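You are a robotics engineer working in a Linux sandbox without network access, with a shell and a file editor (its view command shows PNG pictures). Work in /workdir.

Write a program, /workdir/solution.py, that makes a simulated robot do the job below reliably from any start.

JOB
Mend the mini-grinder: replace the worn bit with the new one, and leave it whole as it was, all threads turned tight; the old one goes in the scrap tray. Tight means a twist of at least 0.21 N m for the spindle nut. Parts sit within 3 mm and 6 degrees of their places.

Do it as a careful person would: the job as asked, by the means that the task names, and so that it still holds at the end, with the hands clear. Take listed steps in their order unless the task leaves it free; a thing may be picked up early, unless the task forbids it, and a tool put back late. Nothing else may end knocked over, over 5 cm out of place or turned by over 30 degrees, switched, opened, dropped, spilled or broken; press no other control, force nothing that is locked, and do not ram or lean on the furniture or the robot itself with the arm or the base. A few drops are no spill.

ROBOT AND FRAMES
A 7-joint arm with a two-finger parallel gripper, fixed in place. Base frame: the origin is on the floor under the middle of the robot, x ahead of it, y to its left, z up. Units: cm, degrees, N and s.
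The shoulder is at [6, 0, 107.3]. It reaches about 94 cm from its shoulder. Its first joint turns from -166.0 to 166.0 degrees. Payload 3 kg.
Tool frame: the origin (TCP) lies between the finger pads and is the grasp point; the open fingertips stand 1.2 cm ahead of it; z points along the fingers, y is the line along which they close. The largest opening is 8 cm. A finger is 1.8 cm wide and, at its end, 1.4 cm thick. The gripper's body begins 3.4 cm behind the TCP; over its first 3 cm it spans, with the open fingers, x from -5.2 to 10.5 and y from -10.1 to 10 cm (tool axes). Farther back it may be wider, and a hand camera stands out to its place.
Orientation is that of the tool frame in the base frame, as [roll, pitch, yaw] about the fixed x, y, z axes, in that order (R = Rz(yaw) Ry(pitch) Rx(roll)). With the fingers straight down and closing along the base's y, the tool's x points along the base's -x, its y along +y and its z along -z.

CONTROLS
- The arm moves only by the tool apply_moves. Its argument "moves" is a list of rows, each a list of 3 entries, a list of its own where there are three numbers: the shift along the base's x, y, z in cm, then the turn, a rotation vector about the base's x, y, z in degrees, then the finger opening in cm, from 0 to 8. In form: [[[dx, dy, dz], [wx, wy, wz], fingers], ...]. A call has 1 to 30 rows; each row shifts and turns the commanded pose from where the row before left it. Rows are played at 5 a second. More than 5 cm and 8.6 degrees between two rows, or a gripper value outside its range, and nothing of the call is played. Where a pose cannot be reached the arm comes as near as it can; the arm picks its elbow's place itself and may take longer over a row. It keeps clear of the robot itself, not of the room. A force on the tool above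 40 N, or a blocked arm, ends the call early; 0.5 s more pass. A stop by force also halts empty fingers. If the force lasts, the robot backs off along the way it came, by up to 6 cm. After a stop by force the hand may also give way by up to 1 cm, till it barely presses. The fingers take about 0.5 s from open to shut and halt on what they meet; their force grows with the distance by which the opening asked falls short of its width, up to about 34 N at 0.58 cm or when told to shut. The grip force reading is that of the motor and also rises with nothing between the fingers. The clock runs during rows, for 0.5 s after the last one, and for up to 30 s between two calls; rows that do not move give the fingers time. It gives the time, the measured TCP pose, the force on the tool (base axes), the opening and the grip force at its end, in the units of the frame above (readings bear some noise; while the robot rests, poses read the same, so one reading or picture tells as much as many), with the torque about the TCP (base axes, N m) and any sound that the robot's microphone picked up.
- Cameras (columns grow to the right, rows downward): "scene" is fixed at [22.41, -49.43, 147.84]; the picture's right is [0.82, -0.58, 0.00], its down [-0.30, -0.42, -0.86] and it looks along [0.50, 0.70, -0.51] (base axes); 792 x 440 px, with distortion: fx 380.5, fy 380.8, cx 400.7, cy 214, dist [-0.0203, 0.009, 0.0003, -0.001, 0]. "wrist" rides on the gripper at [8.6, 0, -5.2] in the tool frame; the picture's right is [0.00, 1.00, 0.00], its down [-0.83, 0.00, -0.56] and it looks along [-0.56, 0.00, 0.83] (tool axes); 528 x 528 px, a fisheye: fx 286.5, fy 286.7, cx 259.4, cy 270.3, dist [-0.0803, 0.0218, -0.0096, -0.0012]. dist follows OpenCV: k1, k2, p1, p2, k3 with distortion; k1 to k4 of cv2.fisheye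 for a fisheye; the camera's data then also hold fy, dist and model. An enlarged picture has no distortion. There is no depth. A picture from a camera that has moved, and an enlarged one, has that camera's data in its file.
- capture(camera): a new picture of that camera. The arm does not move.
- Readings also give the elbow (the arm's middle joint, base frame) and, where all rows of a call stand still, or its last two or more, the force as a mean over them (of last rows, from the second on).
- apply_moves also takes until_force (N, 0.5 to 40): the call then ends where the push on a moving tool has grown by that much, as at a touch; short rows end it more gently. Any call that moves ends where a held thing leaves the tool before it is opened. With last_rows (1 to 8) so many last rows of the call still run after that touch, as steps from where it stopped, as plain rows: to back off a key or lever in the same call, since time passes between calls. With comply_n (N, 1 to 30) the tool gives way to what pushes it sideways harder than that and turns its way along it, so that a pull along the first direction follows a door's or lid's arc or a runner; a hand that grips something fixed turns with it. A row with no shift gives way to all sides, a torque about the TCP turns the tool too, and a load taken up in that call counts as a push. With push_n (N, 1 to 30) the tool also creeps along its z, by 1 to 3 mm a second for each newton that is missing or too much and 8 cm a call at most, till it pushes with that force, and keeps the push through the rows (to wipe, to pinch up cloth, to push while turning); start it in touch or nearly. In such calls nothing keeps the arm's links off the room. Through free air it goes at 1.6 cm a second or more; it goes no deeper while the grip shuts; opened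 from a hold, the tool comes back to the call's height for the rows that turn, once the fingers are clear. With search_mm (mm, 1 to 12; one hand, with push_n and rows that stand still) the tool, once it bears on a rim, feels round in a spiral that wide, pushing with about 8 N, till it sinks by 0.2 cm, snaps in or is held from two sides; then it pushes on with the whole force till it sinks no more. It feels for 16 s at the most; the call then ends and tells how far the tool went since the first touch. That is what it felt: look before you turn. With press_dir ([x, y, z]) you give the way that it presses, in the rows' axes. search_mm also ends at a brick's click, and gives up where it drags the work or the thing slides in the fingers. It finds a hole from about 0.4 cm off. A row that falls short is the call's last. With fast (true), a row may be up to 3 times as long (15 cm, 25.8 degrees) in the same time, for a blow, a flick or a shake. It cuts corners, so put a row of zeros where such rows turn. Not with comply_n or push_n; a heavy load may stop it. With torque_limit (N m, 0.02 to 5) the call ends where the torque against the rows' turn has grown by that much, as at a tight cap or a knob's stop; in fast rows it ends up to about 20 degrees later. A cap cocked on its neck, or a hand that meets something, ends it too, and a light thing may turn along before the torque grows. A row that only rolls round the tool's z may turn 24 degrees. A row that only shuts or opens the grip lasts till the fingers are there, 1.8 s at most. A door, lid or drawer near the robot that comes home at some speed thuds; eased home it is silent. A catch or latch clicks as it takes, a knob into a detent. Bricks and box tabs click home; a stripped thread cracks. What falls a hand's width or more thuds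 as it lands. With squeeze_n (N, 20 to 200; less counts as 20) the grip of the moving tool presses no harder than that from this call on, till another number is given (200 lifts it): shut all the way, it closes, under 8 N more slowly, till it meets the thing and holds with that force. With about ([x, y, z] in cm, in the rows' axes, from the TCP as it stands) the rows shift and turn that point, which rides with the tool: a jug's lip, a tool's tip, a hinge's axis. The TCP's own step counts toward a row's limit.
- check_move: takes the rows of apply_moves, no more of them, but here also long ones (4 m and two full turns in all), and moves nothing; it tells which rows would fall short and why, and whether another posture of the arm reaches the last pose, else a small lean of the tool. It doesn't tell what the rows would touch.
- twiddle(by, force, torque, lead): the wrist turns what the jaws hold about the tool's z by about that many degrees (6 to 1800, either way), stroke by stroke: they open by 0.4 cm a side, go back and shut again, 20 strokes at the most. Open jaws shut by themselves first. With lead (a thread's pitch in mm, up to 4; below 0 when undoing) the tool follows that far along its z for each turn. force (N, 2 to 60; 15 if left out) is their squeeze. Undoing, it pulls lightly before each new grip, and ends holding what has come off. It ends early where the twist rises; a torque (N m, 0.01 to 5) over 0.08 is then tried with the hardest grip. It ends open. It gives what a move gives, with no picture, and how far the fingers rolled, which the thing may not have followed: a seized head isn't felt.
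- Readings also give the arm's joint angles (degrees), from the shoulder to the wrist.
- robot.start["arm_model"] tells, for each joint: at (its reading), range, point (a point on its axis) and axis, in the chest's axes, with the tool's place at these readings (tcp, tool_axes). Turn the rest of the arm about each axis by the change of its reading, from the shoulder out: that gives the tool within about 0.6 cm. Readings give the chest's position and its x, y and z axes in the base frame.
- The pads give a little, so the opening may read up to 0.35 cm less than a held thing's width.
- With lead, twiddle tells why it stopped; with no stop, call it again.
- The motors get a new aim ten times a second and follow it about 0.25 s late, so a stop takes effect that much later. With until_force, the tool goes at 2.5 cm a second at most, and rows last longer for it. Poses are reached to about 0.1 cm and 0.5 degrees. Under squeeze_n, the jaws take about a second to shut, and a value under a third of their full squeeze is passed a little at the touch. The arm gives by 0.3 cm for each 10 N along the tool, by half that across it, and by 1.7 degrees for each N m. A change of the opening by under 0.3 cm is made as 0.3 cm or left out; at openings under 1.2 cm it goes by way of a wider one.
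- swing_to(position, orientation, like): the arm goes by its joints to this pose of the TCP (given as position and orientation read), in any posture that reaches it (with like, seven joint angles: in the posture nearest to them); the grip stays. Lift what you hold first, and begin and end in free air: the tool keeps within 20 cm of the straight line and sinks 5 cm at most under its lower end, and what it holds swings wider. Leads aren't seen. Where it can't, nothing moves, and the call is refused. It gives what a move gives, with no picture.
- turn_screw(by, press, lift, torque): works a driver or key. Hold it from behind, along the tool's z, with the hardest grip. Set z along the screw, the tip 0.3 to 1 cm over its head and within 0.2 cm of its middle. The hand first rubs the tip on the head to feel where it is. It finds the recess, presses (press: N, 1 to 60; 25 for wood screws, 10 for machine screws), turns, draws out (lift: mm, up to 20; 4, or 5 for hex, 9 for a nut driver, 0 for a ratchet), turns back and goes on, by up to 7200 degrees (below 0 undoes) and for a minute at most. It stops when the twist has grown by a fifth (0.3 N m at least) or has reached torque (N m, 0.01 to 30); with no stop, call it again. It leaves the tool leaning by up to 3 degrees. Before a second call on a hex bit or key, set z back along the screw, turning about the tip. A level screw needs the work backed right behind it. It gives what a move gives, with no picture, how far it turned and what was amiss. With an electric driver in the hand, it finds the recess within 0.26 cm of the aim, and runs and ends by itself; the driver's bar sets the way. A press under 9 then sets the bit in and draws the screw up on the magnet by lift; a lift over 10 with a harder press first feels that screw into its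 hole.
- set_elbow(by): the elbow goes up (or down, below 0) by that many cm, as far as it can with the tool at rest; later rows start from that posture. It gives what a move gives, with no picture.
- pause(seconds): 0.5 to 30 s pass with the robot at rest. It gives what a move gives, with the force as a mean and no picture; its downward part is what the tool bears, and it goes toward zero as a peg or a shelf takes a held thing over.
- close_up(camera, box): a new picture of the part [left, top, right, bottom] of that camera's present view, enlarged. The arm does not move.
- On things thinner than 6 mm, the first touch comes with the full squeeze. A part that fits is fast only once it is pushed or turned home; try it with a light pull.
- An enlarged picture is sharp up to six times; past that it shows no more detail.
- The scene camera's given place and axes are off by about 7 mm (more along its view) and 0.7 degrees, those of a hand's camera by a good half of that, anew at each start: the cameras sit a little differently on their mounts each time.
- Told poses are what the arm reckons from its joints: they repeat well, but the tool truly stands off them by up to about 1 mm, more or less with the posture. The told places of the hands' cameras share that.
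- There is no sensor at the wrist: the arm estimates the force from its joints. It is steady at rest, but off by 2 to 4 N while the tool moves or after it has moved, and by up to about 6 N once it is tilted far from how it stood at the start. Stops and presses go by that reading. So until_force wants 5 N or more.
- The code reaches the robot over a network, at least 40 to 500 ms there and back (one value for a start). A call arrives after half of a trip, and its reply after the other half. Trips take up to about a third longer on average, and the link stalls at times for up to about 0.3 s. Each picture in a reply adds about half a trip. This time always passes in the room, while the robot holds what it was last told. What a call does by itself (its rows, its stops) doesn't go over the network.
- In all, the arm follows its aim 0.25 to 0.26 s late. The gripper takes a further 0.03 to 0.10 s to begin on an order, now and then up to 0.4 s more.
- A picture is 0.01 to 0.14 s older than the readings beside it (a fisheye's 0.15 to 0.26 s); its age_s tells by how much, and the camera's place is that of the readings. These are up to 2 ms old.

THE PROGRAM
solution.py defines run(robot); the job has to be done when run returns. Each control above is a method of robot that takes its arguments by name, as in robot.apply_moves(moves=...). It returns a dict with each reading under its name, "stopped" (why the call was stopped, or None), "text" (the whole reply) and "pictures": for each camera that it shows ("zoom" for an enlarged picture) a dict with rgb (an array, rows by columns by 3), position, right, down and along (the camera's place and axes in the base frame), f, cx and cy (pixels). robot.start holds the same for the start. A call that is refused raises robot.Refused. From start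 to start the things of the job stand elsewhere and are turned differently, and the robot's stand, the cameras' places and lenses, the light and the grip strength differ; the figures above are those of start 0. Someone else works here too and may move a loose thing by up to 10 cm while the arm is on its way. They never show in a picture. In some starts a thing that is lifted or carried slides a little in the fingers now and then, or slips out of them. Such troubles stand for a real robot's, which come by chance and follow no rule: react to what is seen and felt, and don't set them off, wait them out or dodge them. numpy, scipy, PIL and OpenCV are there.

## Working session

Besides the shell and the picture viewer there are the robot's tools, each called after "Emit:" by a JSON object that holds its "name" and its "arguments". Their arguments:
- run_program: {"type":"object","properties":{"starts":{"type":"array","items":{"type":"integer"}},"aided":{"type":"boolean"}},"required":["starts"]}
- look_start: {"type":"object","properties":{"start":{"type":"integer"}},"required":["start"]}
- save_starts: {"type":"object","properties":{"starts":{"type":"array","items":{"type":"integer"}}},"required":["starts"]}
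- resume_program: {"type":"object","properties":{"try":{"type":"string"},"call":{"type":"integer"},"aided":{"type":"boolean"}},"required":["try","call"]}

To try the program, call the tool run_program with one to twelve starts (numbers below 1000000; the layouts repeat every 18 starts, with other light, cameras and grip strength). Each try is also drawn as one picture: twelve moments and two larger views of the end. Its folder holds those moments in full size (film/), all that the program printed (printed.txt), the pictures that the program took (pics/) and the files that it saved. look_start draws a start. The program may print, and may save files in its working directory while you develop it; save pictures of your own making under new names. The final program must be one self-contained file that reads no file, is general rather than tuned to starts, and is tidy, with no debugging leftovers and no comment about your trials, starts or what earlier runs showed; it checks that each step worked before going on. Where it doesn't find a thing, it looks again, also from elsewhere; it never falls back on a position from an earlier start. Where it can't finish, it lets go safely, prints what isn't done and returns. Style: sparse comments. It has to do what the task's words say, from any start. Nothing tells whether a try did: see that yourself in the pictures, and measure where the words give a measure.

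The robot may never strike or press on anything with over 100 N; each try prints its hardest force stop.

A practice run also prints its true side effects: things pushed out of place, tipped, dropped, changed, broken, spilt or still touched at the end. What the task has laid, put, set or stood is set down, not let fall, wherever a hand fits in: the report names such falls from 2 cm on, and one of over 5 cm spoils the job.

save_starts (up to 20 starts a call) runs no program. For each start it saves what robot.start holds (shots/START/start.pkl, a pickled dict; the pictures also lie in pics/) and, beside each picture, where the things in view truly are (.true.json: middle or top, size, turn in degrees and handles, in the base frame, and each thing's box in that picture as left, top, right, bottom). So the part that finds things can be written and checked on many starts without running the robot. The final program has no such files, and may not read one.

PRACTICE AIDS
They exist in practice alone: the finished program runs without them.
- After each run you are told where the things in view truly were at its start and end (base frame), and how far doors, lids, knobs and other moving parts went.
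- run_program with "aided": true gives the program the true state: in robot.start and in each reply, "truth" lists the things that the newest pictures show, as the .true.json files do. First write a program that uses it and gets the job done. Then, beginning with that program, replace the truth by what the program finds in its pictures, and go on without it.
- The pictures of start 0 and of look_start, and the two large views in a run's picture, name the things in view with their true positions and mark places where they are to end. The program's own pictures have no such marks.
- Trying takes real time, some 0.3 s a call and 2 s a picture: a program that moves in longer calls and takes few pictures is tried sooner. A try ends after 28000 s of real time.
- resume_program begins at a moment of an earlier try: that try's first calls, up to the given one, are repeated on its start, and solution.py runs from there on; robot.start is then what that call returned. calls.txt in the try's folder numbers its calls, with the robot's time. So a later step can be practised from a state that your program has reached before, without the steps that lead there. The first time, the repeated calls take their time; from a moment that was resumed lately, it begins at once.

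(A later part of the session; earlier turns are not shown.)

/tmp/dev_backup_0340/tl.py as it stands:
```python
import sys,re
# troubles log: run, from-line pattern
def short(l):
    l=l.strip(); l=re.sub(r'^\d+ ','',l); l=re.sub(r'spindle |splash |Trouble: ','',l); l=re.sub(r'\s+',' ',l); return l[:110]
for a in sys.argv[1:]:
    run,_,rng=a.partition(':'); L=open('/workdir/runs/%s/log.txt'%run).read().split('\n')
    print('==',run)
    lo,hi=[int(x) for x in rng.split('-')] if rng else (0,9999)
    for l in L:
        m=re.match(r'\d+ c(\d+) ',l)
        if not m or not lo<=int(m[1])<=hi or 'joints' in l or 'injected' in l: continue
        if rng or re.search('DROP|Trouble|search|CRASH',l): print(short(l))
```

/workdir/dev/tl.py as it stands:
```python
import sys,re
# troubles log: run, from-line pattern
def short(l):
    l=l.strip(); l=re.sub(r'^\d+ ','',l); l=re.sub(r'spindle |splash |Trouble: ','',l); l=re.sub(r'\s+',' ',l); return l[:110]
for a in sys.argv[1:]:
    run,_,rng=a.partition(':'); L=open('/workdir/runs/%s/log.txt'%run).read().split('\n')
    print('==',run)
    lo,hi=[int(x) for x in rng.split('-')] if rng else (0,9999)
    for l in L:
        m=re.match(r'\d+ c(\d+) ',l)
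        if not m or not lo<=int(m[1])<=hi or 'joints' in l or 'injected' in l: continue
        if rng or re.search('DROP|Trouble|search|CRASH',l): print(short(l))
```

```bash
cd /workdir/dev && ls ../runs | tail -20 && python3 tl.py 027_start82 | head -150
```

```text
024_start107
024_start108
024_start109
024_start110
024_start111
025_start104
025_start70
025_start71
025_start72
025_start73
025_start74
025_start75
025_start76
025_start77
025_start78
026_start71
027_start79
027_start80
027_start81
027_start82
== 027_start82
c36 #1 search new bit [69.43 45.69 74.44] tilt 0 s0.91 err [0.03 0.09 0.24]
c80 DROP on spindle
c91 #7 search nut [38.05 57.98 74.59] tilt 90 s0.07 err [-14.25 3.48 -10.21]
c96 #8 search nut [52.4 54.62 84.89] tilt 0 s0.82 err [0.1 0.12 0.09]
c173 #18 search nut [78.25 26.25 74.14] tilt 89 s0.49 err [ 0.35 0.15 -0.26]
c177 #19 search nut [37.48 57.08 74.99] tilt 90 s0.03 err [-40.42 30.98 0.59]
c181 #20 search nut [30.6 59.22 73.97] tilt 90 s0.14 err [-47.3 33.12 -0.43]
c201 #21 search nut [58.23 17.65 75.36] tilt 90 s0.48 err [-19.67 -8.45 0.96]
c205 #22 search nut [68.61 8.52 74.71] tilt 90 s0.53 err [ -9.29 -17.58 0.31]
c209 #23 search nut [50.57 25.64 75.6 ] tilt 83 s0.14 err [-27.33 -0.46 1.2 ]
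c209 the nut was not found
c219 #24 search nut [78.32 26.25 74.02] tilt 86 s0.50 err [ 0.42 0.15 -0.38]
c223 #25 search nut [38.03 57.97 74.84] tilt 90 s0.07 err [-39.87 31.87 0.44]
c235 #26 search nut [30.62 59.44 75.2 ] tilt 90 s0.09 err [-47.28 33.34 0.8 ]
c239 #27 search nut [37.93 58.46 73.04] tilt 40 s0.03 err [-39.97 32.36 -1.36]
c249 #28 search nut [38.72 62.24 74.12] tilt 13 s0.00 err [-39.18 36.14 -0.28]
c257 #29 search nut [58.47 17.61 75.71] tilt 90 s0.43 err [-19.43 -8.49 1.31]
c261 #30 search nut [68.63 8.32 74.95] tilt 90 s0.54 err [ -9.27 -17.78 0.55]
c265 #31 search nut [50.85 26.1 74.66] tilt 83 s0.06 err [-27.05 -0. 0.26]
c265 the nut was not found
c275 #32 search nut [78.28 26.25 74.11] tilt 89 s0.51 err [ 0.38 0.15 -0.29]
c279 #33 search nut [38.14 58.24 73.72] tilt 90 s0.07 err [-39.76 32.14 -0.68]
c283 #34 search nut [30.64 59.47 73.55] tilt 90 s0.13 err [-47.26 33.37 -0.85]
c300 #35 search nut [64.88 35.35 74.53] tilt 72 s0.00 err [-13.02 9.25 0.13]
c304 #36 search nut [37.29 56.91 75.1 ] tilt 77 s0.03 err [-40.61 30.81 0.7 ]
c312 #37 search nut [58.85 17.5 74.61] tilt 90 s0.43 err [-19.05 -8.6 0.21]
c316 #38 search nut [49.98 25.09 75.26] tilt 84 s0.06 err [-27.92 -1.01 0.86]
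c320 #39 search nut [68.51 8.22 75.39] tilt 90 s0.53 err [ -9.39 -17.88 0.99]
c320 the nut was not found
c330 #40 search nut [78.29 26.25 74.1 ] tilt 89 s0.43 err [ 0.39 0.15 -0.3 ]
c334 #41 search nut [30.64 59.46 73.51] tilt 90 s0.13 err [-47.26 33.36 -0.89]
c351 #42 search nut [65.36 35.73 74.55] tilt 89 s0.00 err [-12.54 9.63 0.15]
c355 #43 search nut [38.01 57.94 74.63] tilt 90 s0.08 err [-39.89 31.84 0.23]
c363 #44 search nut [59. 17.54 73.98] tilt 90 s0.49 err [-18.9 -8.56 -0.42]
c367 #45 search nut [68.78 8.29 74.66] tilt 90 s0.50 err [ -9.12 -17.81 0.26]
c371 #46 search nut [50. 25.1 75.17] tilt 84 s0.11 err [-27.9 -1. 0.77]
c371 the nut was not found
c381 #47 search nut [78.3 26.27 74.04] tilt 88 s0.47 err [ 0.4 0.17 -0.36]
c385 #48 search nut [30.31 58.5 75.32] tilt 90 s0.09 err [-47.59 32.4 0.92]
c389 #49 search nut [37.48 57.15 74.99] tilt 90 s0.05 err [-40.42 31.05 0.59]
c409 #50 search nut [58.25 17.33 74.89] tilt 71 s0.51 err [-19.65 -8.77 0.49]
c413 #51 search nut [51.1 25.72 74.67] tilt 85 s0.11 err [-26.8 -0.38 0.27]
c417 #52 search nut [69.14 8.74 74.02] tilt 90 s0.52 err [ -8.76 -17.36 -0.38]
c417 the nut was not found
c427 #53 search nut [78.23 26.23 74.17] tilt 89 s0.45 err [ 0.33 0.13 -0.23]
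c431 #54 search nut [37.93 57.78 75.31] tilt 90 s0.06 err [-39.97 31.68 0.91]
c443 #55 search nut [30.57 59.33 75.29] tilt 90 s0.09 err [-47.33 33.23 0.89]
c447 #56 search nut [37.88 58.43 73.22] tilt 12 s0.02 err [-40.02 32.33 -1.18]
c460 #57 search nut [49.97 25. 77.18] tilt 84 s0.08 err [-27.93 -1.1 2.78]
c464 #58 search nut [58.93 17.43 74.75] tilt 90 s0.51 err [-18.97 -8.67 0.35]
c468 #59 search nut [68.6 8.35 74.91] tilt 90 s0.60 err [ -9.3 -17.75 0.51]
c468 the nut was not found
```

```bash
cd /workdir/dev && cat e11.py && cat build.sh && wc -l p*.py
```

```text
# ---- purposely turn the nut over after it is off; drop it back on the spindle first
_run3 = run
_to = Job.take_off
_st = {}
def _to2(self, shape):
    if shape is NUT and not _st.get('dropped'):
        _st['dropped'] = True
        self.take(NUT); self.arm.go(self.arm.pose.shifted(-UP * 3.5), 1.0); self.release(); self.arm.rise(5); _p('DROP on spindle')
        raise Trouble('injected')
    _to(self, shape)
    if shape is NUT and not _st.get('flipped'):
        _st['flipped'] = True
        self.survey(); self.tip_nut(); self.tipping = False; self.survey(); _p('TIPPED', _truth(self, 'spindle nut'))
        self.fetch(NUT); self.park(); self.survey(); _p('FLIPPED', _truth(self, 'spindle nut'))
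Job.take_off = _to2
def print(*a):
    _p(*a)
    if not str(a[0]).startswith('Trouble'): _b.print(*[str(x)[:60] for x in a])
#!/bin/bash
cd /workdir/dev; cat p[0-9]_*.py > ../solution.py
if [ $# -eq 0 ]; then python3 - <<'PY'
import re
s=open('/workdir/solution.py').read()
s=re.sub(r'\n +self\.log\(.*','',s).replace('\n    def log(self, *_):\n        pass\n','')
open('/workdir/solution.py','w').write(s)
PY
fi
for f in "$@"; do cat $f >> ../solution.py; done
python3 -c "import ast;ast.parse(open('/workdir/solution.py').read())" && wc -l ../solution.py
  105 p1_geom.py
  193 p2_view.py
  159 p3_grid.py
  208 p4_shape.py
  126 p5_arm.py
  170 p6_bench.py
  534 p7_job.py
   23 pv.py
 1518 total
```

```bash
cd /workdir/dev && cat p1_geom.py p2_view.py p3_grid.py
```

```text
"""Mends the mini-grinder: hood and nut off, worn bit to the scrap tray, new bit, nut and hood on."""
from collections import namedtuple
from contextlib import suppress
from copy import copy

import cv2
import numpy as np
from scipy import ndimage
from scipy.optimize import least_squares
from scipy.spatial.transform import Rotation

X, Y, UP = np.eye(3)


class Trouble(Exception):
    pass


# ---------------------------------------------------------------- geometry

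def rot(vector):
    return Rotation.from_rotvec(vector, degrees=True).as_matrix()


def rot_z(angle):
    return rot([0.0, 0.0, angle])


def rot_vector(matrix):
    return Rotation.from_matrix(matrix).as_rotvec(degrees=True)


def unit(v):
    return v / (np.linalg.norm(v, axis=-1, keepdims=True) + 1e-12)


def flat(v):
    return np.array([v[0], v[1], 0.0])


def at_height(p, z):
    return np.array([p[0], p[1], z])


def bearing(v):
    return np.degrees(np.arctan2(v[1], v[0]))


def toward(angle):
    return rot_z(angle)[:, 0]


def wrap(angle, period=360.0):
    return (angle + period / 2) % period - period / 2


def angle_between(a, b):
    return np.degrees(np.arccos(np.clip(unit(a) @ unit(b), -1, 1)))


def swing(a, b):
    """The least rotation that takes direction a to direction b."""
    return rot(unit(np.cross(a, b)) * angle_between(a, b))


def lattice(*axes):
    return np.stack(np.meshgrid(*axes, indexing="ij"), -1).reshape(-1, len(axes)).astype(float)


class Pose:
    def __init__(self, p, R=None):
        self.p = np.array(p, float)
        self.R = np.eye(3) if R is None else np.array(R, float)

    def __call__(self, points):
        return np.asarray(points, float) @ self.R.T + self.p

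    def __matmul__(self, other):
        return Pose(self(other.p), self.R @ other.R)

    def local(self, points):
        return (np.asarray(points, float) - self.p) @ self.R

    def inverse(self):
        return Pose(-self.p @ self.R, self.R.T)

    def shifted(self, by):
        return Pose(self.p + by, self.R)

    def nudged(self, q):
        return Pose(self.p + q[:3], rot(q[3:6]) @ self.R)

    @property
    def yaw(self):
        return bearing(self.R[:, 0])

    @property
    def axis(self):
        return self.R[:, 2]

    @property
    def tilt(self):
        return angle_between(self.axis, UP)


# ---------------------------------------------------------------- pictures

class View:
    """A picture with its camera; `mount` is how the camera truly sits against its told place."""

    def __init__(self, picture, mount=None, tool=None, opening=8.0, white=210.0):
        axes = np.array([picture["right"], picture["down"], picture["along"]], float).T
        self.told = Pose(picture["position"], Rotation.from_matrix(axes).as_matrix())
        self.pose = self.told @ mount if mount else self.told
        self.tool, self.opening, self.backdrop = tool, opening, None
        self.f = np.array([picture["f"], picture.get("fy", picture["f"])], float)
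        self.c = np.array([picture["cx"], picture["cy"]], float)
        self.model = picture.get("model")
        self.dist = np.array(picture.get("dist", np.zeros(5)), float)
        self.size = np.array(picture["rgb"].shape[1::-1])
        self.image = (cv2.GaussianBlur(picture["rgb"].astype(np.float32), (0, 0), 0.8) + 12) / np.float32(white)

    def project(self, points, pose=None):
        c = (pose or self.pose).local(points)
        k = self.dist
        if self.model == "fisheye":
            r = np.hypot(c[..., 0], c[..., 1]) + 1e-9
            t = np.minimum(np.arctan2(r, c[..., 2]), 1.25)
            xy = c[..., :2] * (t * np.polyval([*k[::-1], 1], t * t) / r)[..., None]
        else:
            xy = c[..., :2] / np.maximum(c[..., 2:], 1e-3)
            r2 = np.minimum((xy ** 2).sum(-1, keepdims=True), 2.0)
            xy = xy * (1 + k[0] * r2 + k[1] * r2 * r2)
        return xy * self.f + self.c

    def inside(self, uv, margin=1.0):
        ok = ((uv >= margin) & (uv <= self.size - 1 - margin)).all(-1)
        if self.model == "fisheye":
            ok &= np.linalg.norm((uv - self.c) / self.f, axis=-1) < 0.96
        return ok

    def sees(self, points, margin=1.0):
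        """True where a point is in the picture and not behind the hand."""
        points = np.asarray(points, float)
        ok = self.inside(self.project(points), margin)
        if self.tool is not None:
            eye, there = self.tool.local(self.pose.p), self.tool.local(points)
            ray = there - eye
            ok &= ray[..., 2] > -0.27 * ray[..., 0]
            for finger in fingers(self.opening):
                ok &= ~finger.blocks(eye, there)
        return ok

    def colours(self, points):
        return sample(self.image, self.project(points))

    def shows(self, kind, points):
        """How well the view's colour at these points is of that kind."""
        share = kind(self.colours(points)) * self.sees(points)
        return share * (1 - self.backdrop(points)) if self.backdrop else share

    def scale(self, point):
        """Pixels to the cm at this point."""
        return self.f[0] / np.linalg.norm(np.asarray(point) - self.pose.p)


def sample(image, uv):
    """Bilinear samples; uv may have any shape."""
    count = uv[..., 0].size
    maps = np.zeros((-(-count // 1024) * 1024 or 1024, 2), np.float32)
    maps[:count] = uv.reshape(-1, 2)
    out = cv2.remap(image, maps.reshape(-1, 1024, 2), None, cv2.INTER_LINEAR, borderMode=cv2.BORDER_REPLICATE)
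    return out.reshape(len(maps), -1)[:count].reshape(uv.shape[:-1] + image.shape[2:])


def image_normals(view, points, tangents, outward=None, pose=None):
    uv = view.project(points, pose)
    t = unit(view.project(points + 0.01 * tangents, pose) - uv)
    n = np.stack([-t[..., 1], t[..., 0]], -1)
    if outward is not None:
        side = ((view.project(points + 0.01 * outward, pose) - uv) * n).sum(-1, keepdims=True)
        n = n * np.where(side < 0, -1, 1)
    return uv, n


def slopes(image, uv, normals, reach):
    """The image's slope along each normal, from -reach to reach pixels, as a share of its brightness there."""
    steps = np.arange(-reach - 1, reach + 2)
    line = uv[:, None] + steps[:, None] * normals[:, None]
    side = (normals[:, ::-1] * [1, -1])[:, None]
    values = sum(sample(image, line + s * side) for s in (-2, 0, 2)) / 3
    return (values[:, 2:] - values[:, :-2]) / (2 * values.mean((1, 2), keepdims=True))


def peaks(strength, pull=0.5):
    """Offset and height of the best peak of each row, nearer ones preferred."""
    reach = strength.shape[1] // 2
    left, mid, right = strength[:, :-2], strength[:, 1:-1], strength[:, 2:]
    steps = np.arange(1 - reach, reach)
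    worth = np.where((mid >= left) & (mid > right), mid, 0) * (1 - pull * np.abs(steps) / reach)
    rows, best = np.arange(len(mid)), worth.argmax(1)
    a, b, c = left[rows, best], mid[rows, best], right[rows, best]
    fine = np.clip(0.5 * (a - c) / np.minimum(a - 2 * b + c, -1e-9), -0.5, 0.5)
    return steps[best] + fine, np.where(worth[rows, best] > 0, b, 0)


class Convex:
    """A convex prism: a polygon (anticlockwise) between two heights."""

    def __init__(self, polygon, low, high):
        polygon = np.array(polygon, float)
        d = unit(np.roll(polygon, -1, 0) - polygon)
        sides = np.c_[d[:, 1], -d[:, 0], np.zeros(len(d))]
        self.polygon, self.low, self.high = polygon, low, high
        self.corners = np.vstack([np.c_[polygon, np.full(len(polygon), z)] for z in (low, high)])
        self.normals = np.vstack([sides, UP, -UP])
        self.offsets = np.r_[(sides[:, :2] * polygon).sum(1), high, -low]

    def holds(self, points, grow=0.0):
        return (points @ self.normals.T < self.offsets + grow).all(-1)

    def blocks(self, eye, points, reach=1.0, shrink=0.0):
        gap = self.offsets - shrink - self.normals @ eye
        rate = (points - eye) @ self.normals.T
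        t = gap / np.where(np.abs(rate) < 1e-9, 1e-9, rate)
        enter = np.where(rate <= -1e-9, t, 0).max(-1)
        return enter < np.where(rate > -1e-9, t, reach).min(-1).clip(max=reach)


def block(x0, x1, y0, y1, z0, z1):
    return Convex([(x0, y0), (x1, y0), (x1, y1), (x0, y1)], z0, z1)


def fingers(opening):
    """Both fingers in the tool frame, a little too large."""
    w = opening / 2 - 0.08
    spans = ((w, w + 1.65, -1.3, 1.3), (w + 0.5, w + 3.0, -3.6, -0.6))
    return [block(-1.15, 1.05, *sorted((s * a, s * b)), z0, z1) for a, b, z0, z1 in spans for s in (1, -1)]


# ---------------------------------------------------------------- colours, against the white of the grinder's grid

def ramp(x, zero, one):
    return np.clip((x - zero) / (one - zero), 0, 1)


def tints(rgb):
    """Warmth (red against blue), greenness and brightness, all logarithmic."""
    r, g, b = np.moveaxis(np.log(rgb), -1, 0)
    return r - b, g - (r + b) / 2, (r + g + b) / 3


def is_red(rgb):
    warm, green, _ = tints(rgb)
    return ramp(warm, 0.5, 0.9) * ramp(green, -0.1, -0.2)


def is_rust(rgb):
    warm, green, _ = tints(rgb)
    hue = green / np.maximum(warm, 0.1)
    return ramp(warm, 0.55, 0.8) * ramp(hue, -0.12, -0.04) * ramp(hue, 0.28, 0.22)


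def is_yellow(rgb):
    warm, green, _ = tints(rgb)
    return ramp(warm, 0.5, 0.8) * ramp(green, 0.15, 0.3)


def is_wood(rgb):
    warm, green, _ = tints(rgb)
    return ramp(warm, 0.1, 0.2) * ramp(green, -0.18, -0.1) * ramp(warm / 2 - green, 0.0, 0.06)


def is_blue(rgb):
    warm, green, _ = tints(rgb)
    return ramp(warm, -0.5, -0.8) * ramp(green, -0.1, 0.0)


def is_table(rgb):
    warm, green, _ = tints(rgb)
    return ramp(green, 0.05, 0.09) * ramp(warm, -0.65, -0.5) * ramp(warm / 2 - green, 0.0, -0.06)


def is_grey(rgb):
    warm, green, level = tints(rgb)
    return ramp(np.abs(green), 0.11, 0.06) * ramp(np.abs(warm), 0.4, 0.25) * ramp(level, -2.2, -1.8)


def is_white(rgb):
    warm, _, level = tints(rgb)
    return is_grey(rgb) * ramp(warm, 0.32, 0.18) * ramp(level, -1.4, -0.5)


def is_black(rgb):
    warm, green, level = tints(rgb)
    return ramp(level + 3 * np.maximum(np.abs(green) - 0.04, 0), -1.0, -1.3) * ramp(np.abs(warm), 1.0, 0.7)


# ---------------------------------------------------------------- the grinder's grid

PITCH = np.array([0.9228, 0.9347])
CELLS = np.array([16, 17])
GRID_MIDDLE = np.array([0.0, -2.5])
RIB = 0.29


def crossings(extra=0):
    """Where the ribs cross, in the grinder's frame."""
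    index = lattice(*(np.arange(-extra, n + extra + 1) for n in CELLS))
    return np.c_[(index - CELLS / 2) * PITCH + GRID_MIDDLE, np.zeros(len(index))]


def rib_edges(view, camera, reach):
    """Measures each cell's two top edges that face away from the camera (given in the grinder's frame)."""
    cells = crossings().reshape(*CELLS + 1, 3)[:-1, :-1].reshape(-1, 3) + np.r_[PITCH / 2, 0]
    slant = np.tile((camera.p - cells) * [1, 1, 0] / camera.p[2], (2, 1))
    out = np.repeat(np.eye(3)[:2], len(cells), 0) * np.where(slant < 0, -1, 1)
    along = np.cross(UP, out)
    points = np.tile(cells, (2, 1)) + out * np.r_[PITCH - RIB, 0] / 2
    points -= along * np.clip((slant * along).sum(1, keepdims=True) * 0.12, -0.15, 0.15)
    uv, normals = image_normals(view, points, along, out, camera)
    offset, height = peaks(slopes(view.image, uv, normals, reach).mean(2))
    seen = (np.abs(slant).max(1) < 1.7) & view.sees((view.pose @ camera.inverse())(points), reach + 3)
    rib = sample(view.image, uv + normals * (offset[:, None] + 2))
    good = seen & (height > 0.04) & (np.ptp(np.log(rib), axis=1) < 0.5)
    return points[good], (uv + normals * offset[:, None])[good], normals[good]


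def fit_grid(view, grinder, spans=(0.3, 0.2, 0.12)):
    """The camera's pose in the grinder's frame, and how many rib edges agree with it."""
    camera, agree = grinder.inverse() @ view.pose, 0
    scale = view.scale(grinder.p)
    for span in spans:
        points, uv, normals = rib_edges(view, camera, max(2, round(span * scale)))
        if len(points) < 40:
            return camera, 0

        def misses(q):
            return ((view.project(points, camera @ Pose(q[:3], rot(q[3:]))) - uv) * normals).sum(1)

        fit = least_squares(misses, np.zeros(6), loss="cauchy", f_scale=0.3 + span * scale / 10, max_nfev=25)
        camera, agree = camera @ Pose(fit.x[:3], rot(fit.x[3:])), int((np.abs(fit.fun) < 0.8).sum())
    return camera, agree


def plan_points(middle, half, step):
    """The points of a level square; rows run along y, columns along x."""
    ticks = np.arange(-half, half + step / 2, step)
    return np.asarray(middle) + np.stack([*np.meshgrid(ticks, ticks), np.zeros((len(ticks),) * 2)], -1)


def grid_template(yaw, step):
    local = plan_points(np.zeros(3), 7.0, step)[..., :2] @ rot_z(yaw)[:2, :2]
    waves = np.cos(2 * np.pi * local / PITCH.mean()).sum(-1)
    return (waves * (np.abs(local) < 5.0).all(-1)).astype(np.float32)


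def match_grid(view, middle, half, step=0.2):
    """The score, a crossing of ribs and the turn (but for quarters) of the grid's pattern on the level of `middle`."""
    points = plan_points(middle, half, step)
    grey = tints(view.colours(points))[2]
    grey -= cv2.GaussianBlur(grey, (0, 0), 0.5 / step)
    grey *= view.inside(view.project(points)) / np.sqrt(cv2.GaussianBlur(grey * grey, (0, 0), 0.7 / step) + 0.003)

    def match(yaw):
        template = grid_template(yaw, step)
        _, score, _, (col, row) = cv2.minMaxLoc(cv2.matchTemplate(grey.astype(np.float32), template, cv2.TM_CCORR))
        edge = len(template) // 2
        return score / (template ** 2).sum(), points[row + edge, col + edge], yaw

    return max((match(yaw) for yaw in np.arange(0, 90, 1.5)), key=lambda m: m[0])


def grid_white(view, grinder):
    points = grinder(crossings(-4))
    colour = view.colours(points)
    return np.median(colour[np.argsort(np.ptp(np.log(colour), axis=1))[:len(colour) // 2]], 0)


def count_cells(view, grinder, expected=None, extra=8):
    """Shifts a pose that fits the grid's pattern by whole cells till its outline fits too, or gives None."""
    points = grinder(crossings(extra))
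    colour = view.colours(points) / grid_white(view, grinder)
    outside = np.maximum.reduce([kind(colour) for kind in (is_table, is_yellow, is_blue)])
    rib, cell = (tints(view.colours(p))[2] for p in (points, grinder(crossings(extra) + np.r_[PITCH / 2, 0])))
    size = CELLS + 2 * extra + 1
    ribbed = ndimage.maximum_filter((rib - cell).reshape(size), 3).ravel()
    vote = view.sees(points) * (is_grey(colour) * ramp(ribbed, 0.05, 0.15) - 2 * outside)
    sums = np.lib.stride_tricks.sliding_window_view(vote.reshape(size), CELLS + 1).sum((2, 3))
    shifts, sums = lattice(*[np.arange(-extra, extra + 1)] * 2, [0]), sums.ravel()
    places = grinder(shifts * np.r_[PITCH, 0])
    if expected is not None:
        sums = sums + 8 * (np.linalg.norm((places - expected)[:, :2], axis=1) < 0.3)
    second, best = np.argsort(sums)[-2:]
    sure = sums[best] > sums[second] + 4 and np.abs(shifts[best]).max() < extra
    return Pose(places[best], grinder.R) if sure else None


def find_grid(view, middle, yaw=None, expected=None):
    """The grinder's pose from one picture, or None. Without an expected yaw, the hood tells front from back."""
    score, centre, turn = match_grid(view, middle, 24.0)
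    if score < 0.25:
        return None
    if yaw is None:
        around = plan_points(centre + 4 * UP, 12.0, 0.3).reshape(-1, 3)
        yaw = bearing(is_red(view.colours(around)) @ (around - centre)) - 90
    R = rot_z(yaw + wrap(turn - yaw, 90))
    camera, agree = fit_grid(view, Pose(centre - R @ np.r_[GRID_MIDDLE, 0], R) @ Pose(np.r_[CELLS % 2 * PITCH / 2, 0]))
    return count_cells(view, view.pose @ camera.inverse(), expected) if agree >= 80 else None


def spot_grinder(view, near, yaw, levels=(0, -1, 1), expected=None):
    for level in levels:
        found = find_grid(view, near + level * UP, yaw, expected)
        if found and found.tilt < 3:
            return found
    return None


def mask_grid(view, grinder, step=0.1):
    """The view with a note of where the grid's ribs show, so that a grey thing on it can be told from them."""
    plan = plan_points(np.zeros(3), 12.0, step)
    level = tints(view.colours(grinder(plan)))[2]
    level -= ndimage.gaussian_filter(level, 0.4 / step)
    waves = np.cos(2 * np.pi * (plan - crossings()[0])[..., :2] / PITCH) * level[..., None]
    ribbed = ndimage.gaussian_filter(waves, (0.35 / step, 0.35 / step, 0)).min(-1)
    beyond = (np.abs(plan[..., :2] - GRID_MIDDLE) - CELLS * PITCH / 2).max(-1)
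    inside = (beyond < -0.3) & view.sees(grinder(plan))
    usual = np.percentile([*ribbed[inside], 0.01], 60)
    bare = np.float32(np.where(inside, ramp(ribbed / usual, 0.25, 0.55), beyond < 1.3))
    bare = cv2.morphologyEx(bare, cv2.MORPH_OPEN, cv2.getStructuringElement(cv2.MORPH_ELLIPSE, (int(1.5 / step),) * 2))
    eye = grinder.local(view.pose.p)

    def backdrop(points):
        ray = grinder.local(points) - eye
        return sample(bare, ((eye - ray * eye[2] / ray[..., 2:])[..., :2] + 12.0) / step)

    view = copy(view)
    view.backdrop = backdrop
    return view


def solve_mount(sightings, grinder):
    """The camera's mount and the grinder's pose that fit all (told camera pose, camera in the grinder's frame)."""
    level = Pose(grinder.p, rot_z(grinder.yaw))

    def misses(q):
        mount, pose = Pose(q[:3], rot(q[3:6])), level.nudged(q[6:])
        seen = [told @ mount @ camera.inverse() for told, camera in sightings]
        rows = [np.r_[(s.p - pose.p) / 0.02, rot_vector(s.R @ pose.R.T) / 0.07] for s in seen]
        return np.r_[np.ravel(rows), q[:6] / 0.5, q[9:11] / 0.15]

    fit = least_squares(misses, np.zeros(12))
    scatter = 0.02 * np.abs(fit.fun[:-8].reshape(-1, 6)[:, :3]).max()
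    return Pose(fit.x[:3], rot(fit.x[3:6])), level.nudged(fit.x[6:]), scatter
```

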